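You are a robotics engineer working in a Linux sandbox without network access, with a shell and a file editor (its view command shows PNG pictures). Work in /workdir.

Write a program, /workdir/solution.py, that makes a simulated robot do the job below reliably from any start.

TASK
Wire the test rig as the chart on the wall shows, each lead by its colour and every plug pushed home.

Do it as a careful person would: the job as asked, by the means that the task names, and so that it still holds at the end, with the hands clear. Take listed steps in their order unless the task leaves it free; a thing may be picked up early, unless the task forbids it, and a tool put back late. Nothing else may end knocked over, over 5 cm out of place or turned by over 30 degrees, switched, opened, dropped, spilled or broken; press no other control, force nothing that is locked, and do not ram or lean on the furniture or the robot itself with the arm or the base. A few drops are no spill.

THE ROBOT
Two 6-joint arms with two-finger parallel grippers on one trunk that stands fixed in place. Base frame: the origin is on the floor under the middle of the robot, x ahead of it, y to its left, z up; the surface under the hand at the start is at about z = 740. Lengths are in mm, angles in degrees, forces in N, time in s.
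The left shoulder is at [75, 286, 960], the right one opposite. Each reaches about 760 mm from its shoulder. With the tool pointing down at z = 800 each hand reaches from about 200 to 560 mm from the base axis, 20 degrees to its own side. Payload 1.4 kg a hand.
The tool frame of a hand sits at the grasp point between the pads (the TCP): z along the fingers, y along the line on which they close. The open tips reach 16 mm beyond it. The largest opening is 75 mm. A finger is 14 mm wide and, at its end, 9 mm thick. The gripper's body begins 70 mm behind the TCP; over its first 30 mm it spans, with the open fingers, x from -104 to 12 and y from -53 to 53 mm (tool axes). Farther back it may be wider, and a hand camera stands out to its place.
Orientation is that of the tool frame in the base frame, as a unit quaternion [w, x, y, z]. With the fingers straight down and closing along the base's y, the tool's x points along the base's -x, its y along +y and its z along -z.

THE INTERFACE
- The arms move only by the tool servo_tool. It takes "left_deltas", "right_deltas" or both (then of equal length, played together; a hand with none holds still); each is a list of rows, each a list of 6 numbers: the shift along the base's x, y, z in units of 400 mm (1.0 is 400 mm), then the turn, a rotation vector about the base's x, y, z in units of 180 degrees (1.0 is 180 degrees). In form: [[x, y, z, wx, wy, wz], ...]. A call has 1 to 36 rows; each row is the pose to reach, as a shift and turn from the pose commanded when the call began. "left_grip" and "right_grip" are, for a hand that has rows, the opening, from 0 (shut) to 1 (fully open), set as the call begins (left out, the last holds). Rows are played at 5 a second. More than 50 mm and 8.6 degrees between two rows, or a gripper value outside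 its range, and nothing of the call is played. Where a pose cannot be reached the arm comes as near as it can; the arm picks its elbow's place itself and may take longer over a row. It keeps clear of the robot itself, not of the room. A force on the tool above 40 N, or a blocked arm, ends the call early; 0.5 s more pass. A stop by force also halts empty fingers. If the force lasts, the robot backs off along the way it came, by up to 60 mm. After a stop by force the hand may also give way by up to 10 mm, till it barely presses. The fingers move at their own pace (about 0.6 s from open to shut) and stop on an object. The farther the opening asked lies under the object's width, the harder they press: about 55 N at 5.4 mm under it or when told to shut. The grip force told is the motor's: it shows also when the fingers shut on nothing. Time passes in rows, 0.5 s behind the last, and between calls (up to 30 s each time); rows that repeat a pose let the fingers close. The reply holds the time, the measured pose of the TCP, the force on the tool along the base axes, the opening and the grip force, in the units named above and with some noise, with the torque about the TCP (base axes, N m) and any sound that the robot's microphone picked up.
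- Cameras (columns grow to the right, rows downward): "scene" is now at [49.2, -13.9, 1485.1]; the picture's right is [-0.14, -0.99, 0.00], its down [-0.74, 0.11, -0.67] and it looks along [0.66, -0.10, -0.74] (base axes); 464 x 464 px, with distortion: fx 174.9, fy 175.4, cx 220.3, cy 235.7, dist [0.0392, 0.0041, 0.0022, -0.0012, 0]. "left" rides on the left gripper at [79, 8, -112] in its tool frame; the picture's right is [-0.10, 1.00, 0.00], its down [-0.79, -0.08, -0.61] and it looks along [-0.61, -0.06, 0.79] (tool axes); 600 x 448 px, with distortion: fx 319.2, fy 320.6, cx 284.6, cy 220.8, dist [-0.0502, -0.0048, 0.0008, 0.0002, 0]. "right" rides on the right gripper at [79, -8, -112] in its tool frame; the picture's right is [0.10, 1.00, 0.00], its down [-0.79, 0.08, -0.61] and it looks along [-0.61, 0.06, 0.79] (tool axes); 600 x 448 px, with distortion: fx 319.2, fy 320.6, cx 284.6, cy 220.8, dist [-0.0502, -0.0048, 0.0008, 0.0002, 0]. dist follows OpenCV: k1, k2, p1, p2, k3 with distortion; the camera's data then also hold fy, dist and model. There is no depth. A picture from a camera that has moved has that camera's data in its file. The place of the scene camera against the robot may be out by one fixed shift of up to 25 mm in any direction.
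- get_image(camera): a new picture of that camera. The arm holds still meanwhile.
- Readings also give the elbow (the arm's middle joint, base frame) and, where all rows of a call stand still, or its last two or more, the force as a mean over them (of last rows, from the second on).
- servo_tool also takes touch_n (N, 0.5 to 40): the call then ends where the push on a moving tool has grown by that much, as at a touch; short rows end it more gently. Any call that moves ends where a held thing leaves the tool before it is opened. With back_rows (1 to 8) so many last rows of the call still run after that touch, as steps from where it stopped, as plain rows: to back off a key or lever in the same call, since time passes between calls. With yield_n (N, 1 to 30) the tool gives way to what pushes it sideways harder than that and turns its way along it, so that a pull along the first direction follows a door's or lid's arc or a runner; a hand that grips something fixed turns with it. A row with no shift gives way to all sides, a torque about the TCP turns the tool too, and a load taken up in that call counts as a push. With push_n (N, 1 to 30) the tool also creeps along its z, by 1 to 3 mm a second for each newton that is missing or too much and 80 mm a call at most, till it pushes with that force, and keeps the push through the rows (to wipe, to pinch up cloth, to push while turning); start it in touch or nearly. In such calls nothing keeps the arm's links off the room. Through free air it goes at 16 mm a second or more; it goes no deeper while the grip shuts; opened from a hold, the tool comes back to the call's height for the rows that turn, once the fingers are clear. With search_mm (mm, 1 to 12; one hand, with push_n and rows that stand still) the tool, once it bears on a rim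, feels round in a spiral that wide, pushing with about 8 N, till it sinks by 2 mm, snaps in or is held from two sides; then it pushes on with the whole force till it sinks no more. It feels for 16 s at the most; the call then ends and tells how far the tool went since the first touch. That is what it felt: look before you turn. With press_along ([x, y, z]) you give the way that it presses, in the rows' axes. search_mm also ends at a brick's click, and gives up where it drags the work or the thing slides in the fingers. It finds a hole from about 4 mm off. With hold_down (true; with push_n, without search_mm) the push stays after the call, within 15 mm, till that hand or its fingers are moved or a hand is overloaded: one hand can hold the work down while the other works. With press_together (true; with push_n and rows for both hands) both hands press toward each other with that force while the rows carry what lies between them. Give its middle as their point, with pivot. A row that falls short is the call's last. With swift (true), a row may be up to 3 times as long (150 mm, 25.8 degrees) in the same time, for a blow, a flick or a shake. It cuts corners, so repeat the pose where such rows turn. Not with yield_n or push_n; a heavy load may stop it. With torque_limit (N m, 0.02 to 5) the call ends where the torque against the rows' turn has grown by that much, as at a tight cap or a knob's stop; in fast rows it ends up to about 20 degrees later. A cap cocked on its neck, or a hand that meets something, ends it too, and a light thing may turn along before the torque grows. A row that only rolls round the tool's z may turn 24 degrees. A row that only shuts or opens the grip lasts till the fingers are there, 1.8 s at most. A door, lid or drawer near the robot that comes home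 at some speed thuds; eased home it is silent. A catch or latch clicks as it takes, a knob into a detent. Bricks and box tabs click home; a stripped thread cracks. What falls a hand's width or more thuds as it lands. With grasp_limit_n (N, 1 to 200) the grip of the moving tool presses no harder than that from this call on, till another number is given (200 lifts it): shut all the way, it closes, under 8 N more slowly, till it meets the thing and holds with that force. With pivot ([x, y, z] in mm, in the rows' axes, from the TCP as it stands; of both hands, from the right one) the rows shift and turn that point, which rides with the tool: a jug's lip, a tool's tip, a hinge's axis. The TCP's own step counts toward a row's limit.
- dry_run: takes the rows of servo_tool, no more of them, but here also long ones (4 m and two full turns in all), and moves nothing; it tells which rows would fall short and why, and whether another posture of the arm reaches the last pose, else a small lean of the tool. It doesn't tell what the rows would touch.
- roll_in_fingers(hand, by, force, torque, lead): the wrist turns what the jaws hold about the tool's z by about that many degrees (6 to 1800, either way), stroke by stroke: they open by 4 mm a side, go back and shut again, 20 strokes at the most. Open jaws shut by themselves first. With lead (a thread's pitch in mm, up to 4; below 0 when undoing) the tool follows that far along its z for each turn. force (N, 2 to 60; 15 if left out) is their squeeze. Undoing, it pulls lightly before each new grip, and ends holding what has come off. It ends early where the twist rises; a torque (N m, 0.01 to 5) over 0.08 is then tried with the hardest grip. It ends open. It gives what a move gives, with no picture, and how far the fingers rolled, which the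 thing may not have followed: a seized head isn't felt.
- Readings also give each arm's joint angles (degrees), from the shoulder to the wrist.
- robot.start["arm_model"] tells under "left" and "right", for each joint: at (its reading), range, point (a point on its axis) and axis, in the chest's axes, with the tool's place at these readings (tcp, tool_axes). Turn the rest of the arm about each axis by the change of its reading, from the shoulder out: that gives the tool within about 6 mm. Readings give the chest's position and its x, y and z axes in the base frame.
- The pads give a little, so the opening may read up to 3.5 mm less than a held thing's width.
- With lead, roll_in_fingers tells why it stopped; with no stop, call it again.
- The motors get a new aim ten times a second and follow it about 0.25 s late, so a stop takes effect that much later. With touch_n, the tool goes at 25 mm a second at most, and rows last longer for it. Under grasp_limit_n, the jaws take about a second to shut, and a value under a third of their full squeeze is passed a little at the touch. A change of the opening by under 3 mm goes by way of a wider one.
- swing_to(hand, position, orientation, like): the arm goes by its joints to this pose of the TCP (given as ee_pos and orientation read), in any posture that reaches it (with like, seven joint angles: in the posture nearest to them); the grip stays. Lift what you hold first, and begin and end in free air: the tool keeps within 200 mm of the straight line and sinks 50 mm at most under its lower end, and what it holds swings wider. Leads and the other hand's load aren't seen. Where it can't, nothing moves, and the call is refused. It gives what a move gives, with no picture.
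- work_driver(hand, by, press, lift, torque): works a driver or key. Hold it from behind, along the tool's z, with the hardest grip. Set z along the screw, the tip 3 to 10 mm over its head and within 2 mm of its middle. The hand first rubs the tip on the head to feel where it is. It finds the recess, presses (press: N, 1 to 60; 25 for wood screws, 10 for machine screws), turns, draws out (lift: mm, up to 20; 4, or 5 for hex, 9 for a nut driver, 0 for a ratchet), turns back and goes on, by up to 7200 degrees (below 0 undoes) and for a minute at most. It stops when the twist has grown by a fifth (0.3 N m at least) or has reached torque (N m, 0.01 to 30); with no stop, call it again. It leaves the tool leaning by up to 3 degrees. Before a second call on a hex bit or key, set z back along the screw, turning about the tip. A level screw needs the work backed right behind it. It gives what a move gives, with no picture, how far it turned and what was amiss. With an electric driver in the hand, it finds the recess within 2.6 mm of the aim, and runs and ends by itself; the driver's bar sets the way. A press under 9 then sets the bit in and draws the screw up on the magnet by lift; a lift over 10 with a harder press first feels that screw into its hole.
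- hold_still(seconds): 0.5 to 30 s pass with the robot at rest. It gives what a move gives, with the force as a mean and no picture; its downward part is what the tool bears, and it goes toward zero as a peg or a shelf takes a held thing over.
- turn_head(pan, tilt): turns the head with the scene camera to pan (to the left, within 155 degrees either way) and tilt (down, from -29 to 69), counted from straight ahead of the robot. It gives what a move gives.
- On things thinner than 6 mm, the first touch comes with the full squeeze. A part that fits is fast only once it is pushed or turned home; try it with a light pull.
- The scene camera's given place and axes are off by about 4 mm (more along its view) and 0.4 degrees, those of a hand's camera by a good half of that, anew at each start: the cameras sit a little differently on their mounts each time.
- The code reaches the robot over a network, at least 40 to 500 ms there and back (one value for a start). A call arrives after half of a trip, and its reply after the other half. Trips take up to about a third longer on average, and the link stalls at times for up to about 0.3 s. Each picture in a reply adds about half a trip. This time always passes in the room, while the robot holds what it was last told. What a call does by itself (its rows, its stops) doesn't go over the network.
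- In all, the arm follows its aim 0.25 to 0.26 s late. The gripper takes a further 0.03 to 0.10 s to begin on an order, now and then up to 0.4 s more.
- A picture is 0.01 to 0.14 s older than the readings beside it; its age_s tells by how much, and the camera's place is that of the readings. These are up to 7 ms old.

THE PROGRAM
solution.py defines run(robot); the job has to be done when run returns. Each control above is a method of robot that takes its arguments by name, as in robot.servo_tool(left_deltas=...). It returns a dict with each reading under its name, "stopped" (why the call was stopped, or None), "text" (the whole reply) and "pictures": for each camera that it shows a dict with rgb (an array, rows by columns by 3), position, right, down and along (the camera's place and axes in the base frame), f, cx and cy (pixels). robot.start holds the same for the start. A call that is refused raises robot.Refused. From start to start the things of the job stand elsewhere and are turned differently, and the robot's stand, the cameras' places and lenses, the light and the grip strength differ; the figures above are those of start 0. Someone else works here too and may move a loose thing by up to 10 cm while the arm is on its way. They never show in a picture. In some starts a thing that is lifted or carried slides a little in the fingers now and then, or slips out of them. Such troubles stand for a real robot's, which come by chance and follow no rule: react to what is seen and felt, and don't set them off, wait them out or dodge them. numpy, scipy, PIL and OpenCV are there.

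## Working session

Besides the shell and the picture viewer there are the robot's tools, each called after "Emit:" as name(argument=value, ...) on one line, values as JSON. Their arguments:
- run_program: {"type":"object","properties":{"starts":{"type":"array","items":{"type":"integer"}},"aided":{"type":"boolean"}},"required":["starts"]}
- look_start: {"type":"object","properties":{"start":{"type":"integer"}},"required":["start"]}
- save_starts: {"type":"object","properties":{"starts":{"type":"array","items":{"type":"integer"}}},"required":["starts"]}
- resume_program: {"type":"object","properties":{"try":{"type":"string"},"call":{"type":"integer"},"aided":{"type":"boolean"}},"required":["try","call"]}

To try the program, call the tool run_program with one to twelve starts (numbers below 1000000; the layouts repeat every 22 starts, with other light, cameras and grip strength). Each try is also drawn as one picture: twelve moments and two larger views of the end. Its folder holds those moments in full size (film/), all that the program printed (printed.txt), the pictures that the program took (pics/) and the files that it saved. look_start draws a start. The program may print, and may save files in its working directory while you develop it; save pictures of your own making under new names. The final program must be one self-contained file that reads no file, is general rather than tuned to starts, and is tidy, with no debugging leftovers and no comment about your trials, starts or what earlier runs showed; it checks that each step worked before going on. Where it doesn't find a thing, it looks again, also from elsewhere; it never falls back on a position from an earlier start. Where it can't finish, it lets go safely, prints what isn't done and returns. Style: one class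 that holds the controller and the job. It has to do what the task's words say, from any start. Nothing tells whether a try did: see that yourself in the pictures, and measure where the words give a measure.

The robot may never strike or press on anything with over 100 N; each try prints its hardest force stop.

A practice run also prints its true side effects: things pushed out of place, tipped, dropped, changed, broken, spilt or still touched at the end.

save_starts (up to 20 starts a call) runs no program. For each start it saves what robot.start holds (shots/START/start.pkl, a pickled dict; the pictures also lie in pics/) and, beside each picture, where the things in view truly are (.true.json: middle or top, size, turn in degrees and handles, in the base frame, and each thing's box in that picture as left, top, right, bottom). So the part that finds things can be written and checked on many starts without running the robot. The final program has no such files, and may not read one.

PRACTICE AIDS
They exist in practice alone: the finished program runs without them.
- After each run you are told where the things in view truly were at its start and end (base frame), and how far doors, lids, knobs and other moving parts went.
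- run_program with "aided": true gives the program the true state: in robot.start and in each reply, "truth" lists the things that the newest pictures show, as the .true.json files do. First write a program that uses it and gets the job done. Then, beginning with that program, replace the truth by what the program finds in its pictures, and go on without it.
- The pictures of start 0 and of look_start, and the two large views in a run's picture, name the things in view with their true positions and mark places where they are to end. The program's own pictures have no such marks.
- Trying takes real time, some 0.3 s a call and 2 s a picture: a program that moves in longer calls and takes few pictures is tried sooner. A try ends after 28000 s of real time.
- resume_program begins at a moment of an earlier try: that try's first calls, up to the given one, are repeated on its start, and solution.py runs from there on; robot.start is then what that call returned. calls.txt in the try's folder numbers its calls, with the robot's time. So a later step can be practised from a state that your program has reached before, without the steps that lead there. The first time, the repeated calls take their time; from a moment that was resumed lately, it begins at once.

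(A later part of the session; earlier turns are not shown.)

```bash
cd /workdir; ls; cat mk.sh; cat ed.py; wc -l part1.py part2.py dev.py main_dev.py off.py
```

```text
an1.py
an2.py
armfit.py
ba.py
ba2.py
ba3.py
base.py
col.py
dev.py
ed.py
fcal.py
fing.py
job1.py
job2.py
job2b.py
job2c.py
job3.py
job4.py
job5.py
kin.py
main_dev.py
mk.sh
mos.py
off.py
old
part1.py
part2.py
pics
runs
shots
solution.py
start0
t1.py
t10.py
t11.py
t12.py
t13.py
t14.py
t15.py
t16.py
t17.py
t18.py
t19.py
t2.py
t20.py
t21.py
t22.py
t23.py
t3.py
t4.py
t5.py
t6.py
t7.py
t8.py
t9.py
tmp
tools.py
#!/bin/bash
cd /workdir && cat part1.py part2.py dev.py main_dev.py > solution.py && python -c "import ast;ast.parse(open('solution.py').read())" && echo built
def sub(path,*pairs):
    s=open(path).read()
    for a,b in zip(pairs[::2],pairs[1::2]):
        assert s.count(a)==1,(s.count(a),a)
        s=s.replace(a,b)
    open(path,'w').write(s)
def method(path,name,new):
    """replace a whole method (with its decorator) by new text; new='' deletes it"""
    import re
    s=open(path).read()
    m=re.search(r'(    @staticmethod\n)?    def %s\(.*?(?=\n    @staticmethod|\n    def |\n    # ---|\Z)'%name,s,re.S)
    assert m,name
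    s=s[:m.start()]+(new.strip('\n')+'\n' if new else '')+s[m.end()+(0 if new else 1):]
    open(path,'w').write(s)
  894 part1.py
  522 part2.py
   35 dev.py
    5 main_dev.py
   57 off.py
 1513 total
```

```bash
cd /workdir; sed -n 1,420p part1.py
```

```text
"""Wire the test rig as its wall chart shows.

All planning is done in the rig's frame: the origin is the middle socket of
the hub, x points into the rig, y to the left and z up (mm and degrees).
The hand cameras measure the rig, the plugs and the fingers by fitting edge
models, and these fits keep a model of the arms' reading errors up to date.
"""
import itertools
import re
from collections import Counter
from types import SimpleNamespace

import cv2
import numpy as np
from scipy.spatial.transform import Rotation

SIDE = {"left": 1, "right": -1}

# The rig, from left to right as on the chart: name, y and kind of each socket.
PORTS = [("POWER", 120.0, "barrel"), ("A", 80.0, "square"), ("B", 40.0, "square"),
         ("C", 0.0, "square"), ("D", -40.0, "square"), ("USB", -80.0, "usb"),
         ("SOUND", -120.0, "jack")]
DEVICES = [("BATTERY", 372.0, "barrel"), ("JOYSTICK", 290.3, "square"),
           ("SONAR", 208.5, "square"), ("SERVO", -208.5, "square"),
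           ("CAMERA", -290.3, "usb"), ("SPEAKER", -372.0, "jack")]
HUB_FACE = (147.4, -33.4, 31.7)       # half width, lower edge, upper edge
DEVICE_FACE = (34.4, -34.7, 32.1)
RIG_DEPTH = 69.8
MAT_Z = -43.0

# Plugs. A plug's frame sits in the middle of its body, with x toward the tip.
KINDS = {"square": SimpleNamespace(hole=(12.4, 8.9), tip=13.0, width=17.0, round=False),
         "usb": SimpleNamespace(hole=(12.8, 5.3), tip=9.0, width=17.0, round=False),
         "barrel": SimpleNamespace(hole=(6.1, 6.1), tip=10.0, width=13.0, round=True),
         "jack": SimpleNamespace(hole=(4.1, 4.1), tip=14.0, width=13.0, round=True)}
HALF_LENGTH = 13.0
HALF_HEIGHT = 6.5
SLEEVE = 10.0
REST_Z = MAT_Z + HALF_HEIGHT          # the middle of a lying plug
LEAD_REACH = 340.0                    # about as far as a loose plug lies from its mate
HOME_GAP = 2.0                        # a plug that stands out less is past its catch
MOST_TRIES = 8                        # for each socket

# Colours as log(red / green) and log(blue / green), counted from the mat's.
TINTS = {"red": (1.6, -0.07), "yellow": (0.45, -1.8), "green": (-0.92, -0.65),
         "blue": (-0.54, 1.04), "purple": (0.72, 1.15), "white": (0.18, 0.17)}

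# The chart on the wall: its middle, and from there (y, z) its pins and the ends of its lines.
CHART = np.array([85.0, 0.0, 230.0])
CHART_PINS = np.array([(218.3, 120.2), (-218.3, 120.2), (-218.3, -120.2), (218.3, -120.2)])
CHART_PORTS = [(162.3 - 54.1 * i, 16.0) for i in range(len(PORTS))]
CHART_DEVICES = [(185.3 - 74.1 * i, -57.0) for i in range(len(DEVICES))]

# The outline of a finger in the tool frame, y counted from its inner face.
FINGER_BACK = [(6.0, 2.9, 13.2), (6.7, 7.6, -14.8), (7.5, 19.4, -44.8)]
FINGER_FRONT = [(-6.0, 0.0, 12.8), (-23.5, 0.7, -4.6), (-45.0, 2.6, -25.2)]
FINGER_END = [(6.0, 0.7, 14.7), (6.0, 1.8, 14.7)]
FINGERTIP = np.array([0.0, 0.0, 14.0])
FULL_OPENING = 75.0

# Cross-sections of a hand that is open for a plug: z, from x, to x, half width.
HAND_SHAPE = [(14, -6, 6, 17), (-12, -30, 7, 21), (-32, -51, 7, 28), (-52, -88, 8, 35),
              (-72, -100, 10, 37), (-92, -70, -14, 49), (-110, -70, -14, 49),
              (-112, -20, 98, 18), (-190, -35, 35, 35)]
STAND = (158.0, 858.0)                # the robot's stand reaches to this x and z of the base frame
TRAVEL_Z = 60.0

# The arms: the joints that move and their stiffness (N m / rad). Then, in degrees: how far
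# a command has to lead each to overcome its friction, half its play, and how far it droops
# unread for each metre of the lever on which the hand's weight acts.
JOINTS = [0, 1, 3, 4, 5, 6]
STIFFNESS = np.array([80.0, 80.0, 80.0, 10.0, 10.0, 10.0])
FRICTION = np.array([0.24, 0.65, 0.5, 0.25, 0.38, 0.25])
PLAY = np.array([0.15, 0.01, 0.01, 0.04, 0.05, 0.04])
DROOP = np.array([0.0, 1.2, 0.0, 3.0, 10.0, 1.0])
HAND_MIDDLE = np.array([-10.0, 0.0, -100.0])
FLEX = 0.05                           # the share of a joint's strain that its reading misses


class Trouble(Exception):
    """A step did not work out."""


def pose(shift=(0, 0, 0), turn=(0, 0, 0)):
    """The 4x4 pose with this position and rotation vector."""
    result = np.eye(4)
    result[:3, :3] = Rotation.from_rotvec(np.asarray(turn, float), degrees=True).as_matrix()
    result[:3, 3] = shift
    return result


def tool_pose(position, yaw=0.0, lean=0.0):
    """A hand that points down, leans its fingers ahead and is turned by yaw."""
    return pose(position, (0, 0, yaw)) @ pose(turn=(0, 180 - lean, 0))


def difference(to, start):
    """The shift and rotation vector that lead from one pose to another."""
    turn = Rotation.from_matrix(to[:3, :3] @ start[:3, :3].T).as_rotvec(degrees=True)
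    return np.r_[to[:3, 3] - start[:3, 3], turn]


def carry(frame, points):
    """Points given in a frame, expressed in that frame's parent."""
    return np.asarray(points, float) @ frame[:3, :3].T + frame[:3, 3]


def rigid(axes, position):
    """The pose nearest to these slightly noisy axes (columns)."""
    left, _, right = np.linalg.svd(axes)
    result = pose(position)
    result[:3, :3] = left @ right
    return result


def edge(start, end, count, bright=(0, 0, 0)):
    """Samples of a straight edge: point, step to the next, and the brighter side if known."""
    step = (np.asarray(end, float) - start) / count
    points = start + np.outer(np.arange(count) + 0.5, step)
    return np.hstack([points, np.tile(np.r_[step, bright], (count, 1))])


def ramp(value, low, high):
    """0 at low and beyond, 1 at high and beyond."""
    return np.clip((value - low) / (high - low), 0.0, 1.0)


def heading(frame):
    """The direction of a frame's x axis, seen from above."""
    return np.degrees(np.arctan2(frame[1, 0], frame[0, 0]))


inverse = np.linalg.inv


class RigWiring:
    """The controller and the job."""

    def __init__(self, robot):
        self.robot = robot
        self.reply = robot.start
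        # The robot's base in the rig's frame (x, y, z, yaw), then for each arm the
        # lasting and the passing part of its joints' reading errors.
        self.state = np.zeros(28)
        self.doubt = np.diag(np.r_[[25.0, 25.0, 6.0, 3.0],
                                   np.tile([1.5, 1.5, 1.5, 2.0, 2.0, 2.5] + [0.25] * 6, 2)] ** 2)
        self.arms = {hand: self.make_arm(hand, 4 + 12 * i) for i, hand in enumerate(SIDE)}
        self.rig_edges = self.make_rig_edges()
        self.hand_points = self.make_hand_points()
        self.busy = None          # the arm that is not parked
        self.leads = {}           # colour: its device and its port, as the chart shows
        self.loose = {}           # colour: its plugs as last seen on the mat
        self.plugged = {}         # socket: the colour of the plug in it
        self.seated = set()       # sockets whose plugs were seen to be home
        self.sounds = []          # plugs snapping home or popping out, as heard
        self.failures = Counter()

    # ------------------------------------------------------------ kinematics

    def make_arm(self, hand, first):
        start = self.robot.start
        model = start["arm_model"][hand]
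        chest = rigid(np.array(start["chest axes"], float).T, start["chest position"])
        axes = np.array(model["axis"], float)[JOINTS] @ chest[:3, :3].T
        at = np.array(model["at"], float)[JOINTS]
        arm = SimpleNamespace(
            hand=hand, at=at, q=at, link=at, aim=at, seen_at=at,
            limits=np.array(model["range"], float)[JOINTS].T,
            points=carry(chest, np.array(model["point"])[JOINTS]),
            axes=axes / np.linalg.norm(axes, axis=1, keepdims=True),
            tool=chest @ rigid(np.array(model["tool_axes"], float).T, model["tcp"]),
            lasting=slice(first, first + 6), passing=slice(first + 6, first + 12),
            sag=np.zeros(6), ready=False, opening=start[hand + "_grip_width"], held=None)
        arm.command = arm.tool
        arm.told_mount = inverse(self.read_tool(hand)) @ self.read_camera(start["pictures"][hand])
        arm.mount = arm.told_mount
        return arm

    def read_tool(self, hand):
        w, x, y, z = self.reply[hand + "_orientation"]
        return rigid(Rotation.from_quat([x, y, z, w]).as_matrix(), self.reply[hand + "_ee_pos"])

    @staticmethod
    def read_camera(picture):
        axes = np.array([picture["right"], picture["down"], picture["along"]], float).T
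        return rigid(axes, picture["position"])

    @staticmethod
    def forward(arm, q):
        """The tool's pose in the base frame, and its change per degree of each joint."""
        turns = Rotation.from_rotvec(arm.axes * (q - arm.at)[:, None], degrees=True).as_matrix()
        turn, shift, axes, points = np.eye(3), np.zeros(3), [], []
        for step, axis, point in zip(turns, arm.axes, arm.points):
            axes.append(turn @ axis)
            points.append(turn @ point + shift)
            shift = shift + turn @ (point - step @ point)
            turn = turn @ step
        tool = np.eye(4)
        tool[:3, :3], tool[:3, 3] = turn, shift
        tool = tool @ arm.tool
        sweep = np.radians(np.cross(axes, tool[:3, 3] - np.array(points)))
        return tool, np.vstack([sweep.T, np.transpose(axes)])

    def solve(self, arm, goal, q, margin=0.0):
        """Joint angles near q for a pose in the base frame, and by how much they miss it."""
        weight = np.array([1, 1, 1, 3, 3, 3.0])
        low, high = arm.limits[0] + margin, arm.limits[1] - margin
        for _ in range(30):
            tool, jacobian = self.forward(arm, q)
            miss = difference(goal, tool) * weight
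            if np.linalg.norm(miss) < 0.02:
                break
            jacobian = jacobian * weight[:, None]
            step = np.linalg.solve(jacobian.T @ jacobian + 0.02 * np.eye(6), jacobian.T @ miss)
            q = np.clip(q + step * min(1.0, 20.0 / np.abs(step).max()), low, high)
        return q, np.linalg.norm(miss)

    def base(self):
        return pose(self.state[:3], (0, 0, self.state[3]))

    def offset(self, arm, q):
        """How far the joints truly are from their readings in this posture."""
        tool, jacobian = self.forward(arm, q)
        lever = np.degrees(jacobian[2]) + np.cross(jacobian[3:].T, tool[:3, :3] @ HAND_MIDDLE)[:, 2]
        return self.state[arm.lasting] + self.state[arm.passing] - DROOP * lever / 1000

    def angles(self, arm):
        """Where the joints truly are."""
        return arm.link + self.offset(arm, arm.q) - FLEX * (arm.aim - arm.q)

    def tool(self, arm):
        """Where the tool truly is, in the rig's frame."""
        return self.base() @ self.forward(arm, self.angles(arm))[0]

    def posture(self, arm, goal, margin=4.0):
        """The joint readings at which the tool is truly at the goal; None if out of reach."""
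        goal = inverse(self.base()) @ goal
        dx, dy = goal[:2, 3] - arm.points[0, :2]
        bearing = np.degrees(np.arctan2(dy, dx))
        yaw = np.degrees(np.arctan2(-goal[0, 1], goal[1, 1]))
        twist = (yaw - bearing + 180) % 360 - 180
        guess = np.array([bearing * arm.axes[0, 2], 30, 100, 30, 90,
                          np.clip(twist, -110, 110) * SIDE[arm.hand]])
        q, miss = self.solve(arm, goal, guess, margin)
        return q - self.offset(arm, q) if miss < 0.5 else None

    def sensitivity(self, arm):
        """How the tool's true pose depends on the state."""
        base = self.base()
        tool, jacobian = self.forward(arm, self.angles(arm))
        result = np.zeros((6, len(self.state)))
        result[:3, :3] = np.eye(3)
        result[:3, 3] = np.radians(np.cross([0, 0, 1], base[:3, :3] @ tool[:3, 3]))
        result[5, 3] = 1.0
        jacobian = np.kron(np.eye(2), base[:3, :3]) @ jacobian
        result[:, arm.lasting] = result[:, arm.passing] = jacobian
        return result

    def age_errors(self, arm):
        """The passing errors fade as the arm moves on from where they were measured."""
        keep = np.ones(len(self.state))
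        keep[arm.passing] = 0.9 * np.exp(-np.linalg.norm(arm.q - arm.seen_at) / 60.0)
        self.state *= keep
        self.doubt = self.doubt * np.outer(keep, keep) + np.diag(0.25 ** 2 * (1 - keep ** 2))
        arm.seen_at = arm.q

    def learn(self, sensitivity, change, doubt_after):
        """Take a measured correction of some function of the state into the state."""
        before = sensitivity @ self.doubt @ sensitivity.T
        gain = self.doubt @ sensitivity.T @ inverse(before)
        self.state += gain @ change
        self.doubt -= gain @ (before - doubt_after) @ gain.T
        self.doubt = (self.doubt + self.doubt.T) / 2

    # ---------------------------------------------------------------- motion

    def play(self, arm, aims, opening=None):
        """Command a series of joint angles, one row each."""
        poses, last = [], arm.aim
        for aim in aims:
            span = difference(self.forward(arm, aim)[0], self.forward(arm, last)[0])
            count = int(max(np.linalg.norm(span[:3]) / 44, np.linalg.norm(span[3:]) / 7.5)) + 1
            poses += [self.forward(arm, last + (aim - last) * (i + 1) / count)[0]
                      for i in range(count)]
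            last = aim
        for first in range(0, len(poses), 36):
            part = poses[first:first + 36]
            rows = [(difference(p, arm.command) / np.repeat([400.0, 180.0], 3)).tolist()
                    for p in part]
            call = {arm.hand + "_deltas": rows}
            if opening is not None and first == 0:
                call[arm.hand + "_grip"] = opening / FULL_OPENING
            self.take_reply(arm, self.robot.servo_tool(**call))
            arm.command, arm.aim = part[-1], last
            stopped = self.reply["stopped"] or ("out of reach" in self.reply["text"] and "out of reach")
            if stopped:
                self.regain(arm)
                raise Trouble("the arm was stopped: %s" % stopped)

    def take_reply(self, arm, reply):
        self.reply = reply
        self.sounds += re.findall(r"snap|pop", str(reply.get("heard", "")))
        arm.opening = reply[arm.hand + "_grip_width"]
        angles = np.array(reply[arm.hand + "_joint angles"], float)[JOINTS]
        self.follow_motors(arm, self.read_tool(arm.hand), angles)

    def follow_motors(self, arm, tool, near):
        """Take the joint angles from a reading of the tool. The links trail them by the play."""
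        arm.q = self.solve(arm, tool, near)[0]
        arm.link = np.clip(arm.link, arm.q - PLAY, arm.q + PLAY)

    def regain(self, arm):
        """After a stop the commanded pose is not known, so command the arm to where it stands."""
        arm.command, arm.aim = self.read_tool(arm.hand), arm.q
        x, y, z, w = Rotation.from_matrix(arm.command[:3, :3]).as_quat().tolist()
        try:
            self.take_reply(arm, self.robot.swing_to(
                hand=arm.hand, position=arm.command[:3, 3].tolist(), orientation=[w, x, y, z],
                like=list(self.reply[arm.hand + "_joint angles"])))
        except self.robot.Refused as refusal:
            print("The arm's command could not be reset:", refusal)

    def path(self, arm, start, end, speed):
        """Joint angles that ease the tool along a straight line between two postures."""
        first, last = self.forward(arm, start)[0], self.forward(arm, end)[0]
        span = difference(last, first)
        seconds = max(np.linalg.norm(span[:3]) / speed, np.abs(end - start).max() / (speed / 5))
        count = int(5 * seconds) + 2
        result = []
        for t in np.arange(1, count + 1) / count:
            share = t * t * (3 - 2 * t)
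            q = start + (end - start) * share
            goal = self.forward(arm, q)[0]
            goal[:3, 3] = first[:3, 3] + span[:3] * share
            straight, miss = self.solve(arm, goal, q, 2.0)
            result.append(straight if miss < 1 and np.abs(straight - q).max() < 30 else q)
        return result

    def lead_along(self, arm, postures, speed):
        """Commands for going through these postures, leading each joint by its friction and play."""
        aims, start, lead, slack = [], arm.link, arm.aim - arm.link - arm.sag, FRICTION + PLAY
        for end in postures:
            way = np.sign(end - start) * (np.abs(end - start) > 0.08)
            lead = np.where(way == 0, np.clip(lead, -slack, slack), way * slack)
            aims += [q + lead + arm.sag for q in self.path(arm, start, end, speed)]
            start = end
        return aims

    def go(self, arm, *goals, speed=150.0, opening=None):
        """Move the tool through free air along these poses."""
        postures = [self.posture(arm, goal) for goal in goals]
        if any(q is None for q in postures):
            raise Trouble("a pose is out of reach")
        aims = self.lead_along(arm, postures, speed)
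        arm.link = ([arm.link] + postures)[-2]
        far = np.abs(postures[-1] - arm.link) > 1.0
        self.play(arm, aims + aims[-1:] * 2, opening)
        arm.sag += 0.2 * far * np.clip(postures[-1] - arm.link, -0.4, 0.4)

    def levers(self, arm, point):
        """How far (mm) a point of the tool moves in the rig's frame for a degree of each joint."""
        base = self.base()
        tool, jacobian = self.forward(arm, self.angles(arm))
        sweep, axes = base[:3, :3] @ jacobian[:3], base[:3, :3] @ jacobian[3:]
        return sweep + np.radians(np.cross(axes.T, point - carry(base, tool[:3, 3]))).T

    def press(self, arm, goal, point, speed, forces):
        """Move to a pose while pushing toward the rig at a point, by straining the soft joints.

        The push (N) goes from the first force to the second before the move,
        holds during it, and then goes through the other forces, one row each.
        """
        q = self.solve(arm, inverse(self.base()) @ goal, self.angles(arm))[0]
        aims = self.lead_along(arm, [q - self.offset(arm, q)], speed)
        per_newton = (1 + FLEX) * np.degrees(np.degrees(self.levers(arm, point)[0]) / 1000 / STIFFNESS)
        rows = [(aims[0], force) for force in np.linspace(*forces[:2], 4)[1:]]
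        rows += [(aim, forces[1]) for aim in aims] + [(aims[-1], force) for force in forces[2:]]
        self.play(arm, [aim + force * per_newton for aim, force in rows])

    def grip(self, arm, opening, rows=5):
        self.play(arm, [arm.aim] * rows, opening)

    @staticmethod
    def make_hand_points():
        rings = [np.array([(x, y, z) for x in np.linspace(low, high, 5) for y in (-half, 0, half)])
                 for z, low, high, half in HAND_SHAPE]
        between = [a + (b - a) * share for a, b in zip(rings, rings[1:6]) for share in (1 / 3, 2 / 3)]
        return np.vstack(rings + between)

    def has_room(self, arm, goal, margin=4.0):
        """Whether the arm reaches a pose with its hand clear of the rig and the robot's stand."""
        x, y, z = carry(goal, self.hand_points).T
        hits = (x > 72) | ((np.abs(y) < 425) & (((x > -14) & (z < -30)) | ((x > -3) & (z < 36))
                                                | ((x > 8) & (z < 85))))
        for socket in self.plugged:
            hits |= (x > -42) & (np.abs(y - socket[1]) < 12) & (np.abs(z) < 12)
        q = None if hits.any() else self.posture(arm, goal, margin)
        if q is None:
            return False
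        x, _, z = carry(self.forward(arm, q)[0], self.hand_points).T
        return not np.any((x < STAND[0]) & (z < STAND[1]))

    def raised(self, arm, place):
        """A pose above this one from which the hand can move about freely, as a list of one or none."""
        above = place.copy()
        above[0, 3], above[2, 3] = min(place[0, 3], -55.0), max(place[2, 3], TRAVEL_Z)
        useful = np.linalg.norm(above - place) > 10 and self.posture(arm, above) is not None
        return [above] if useful else []

    def travel(self, arm, goal, opening=None):
        """Move to a pose by way of the free space above the mat."""
        if self.busy and self.busy is not arm:
            self.park(self.busy)
        self.busy = arm
        self.go(arm, *self.raised(arm, self.tool(arm)), *self.raised(arm, goal), goal,
                speed=200.0, opening=opening)

    def park(self, arm):
        """Put an arm aside, high and clear of the mat."""
        aside = self.base() @ tool_pose((250, 480 * SIDE[arm.hand], 1000))
```

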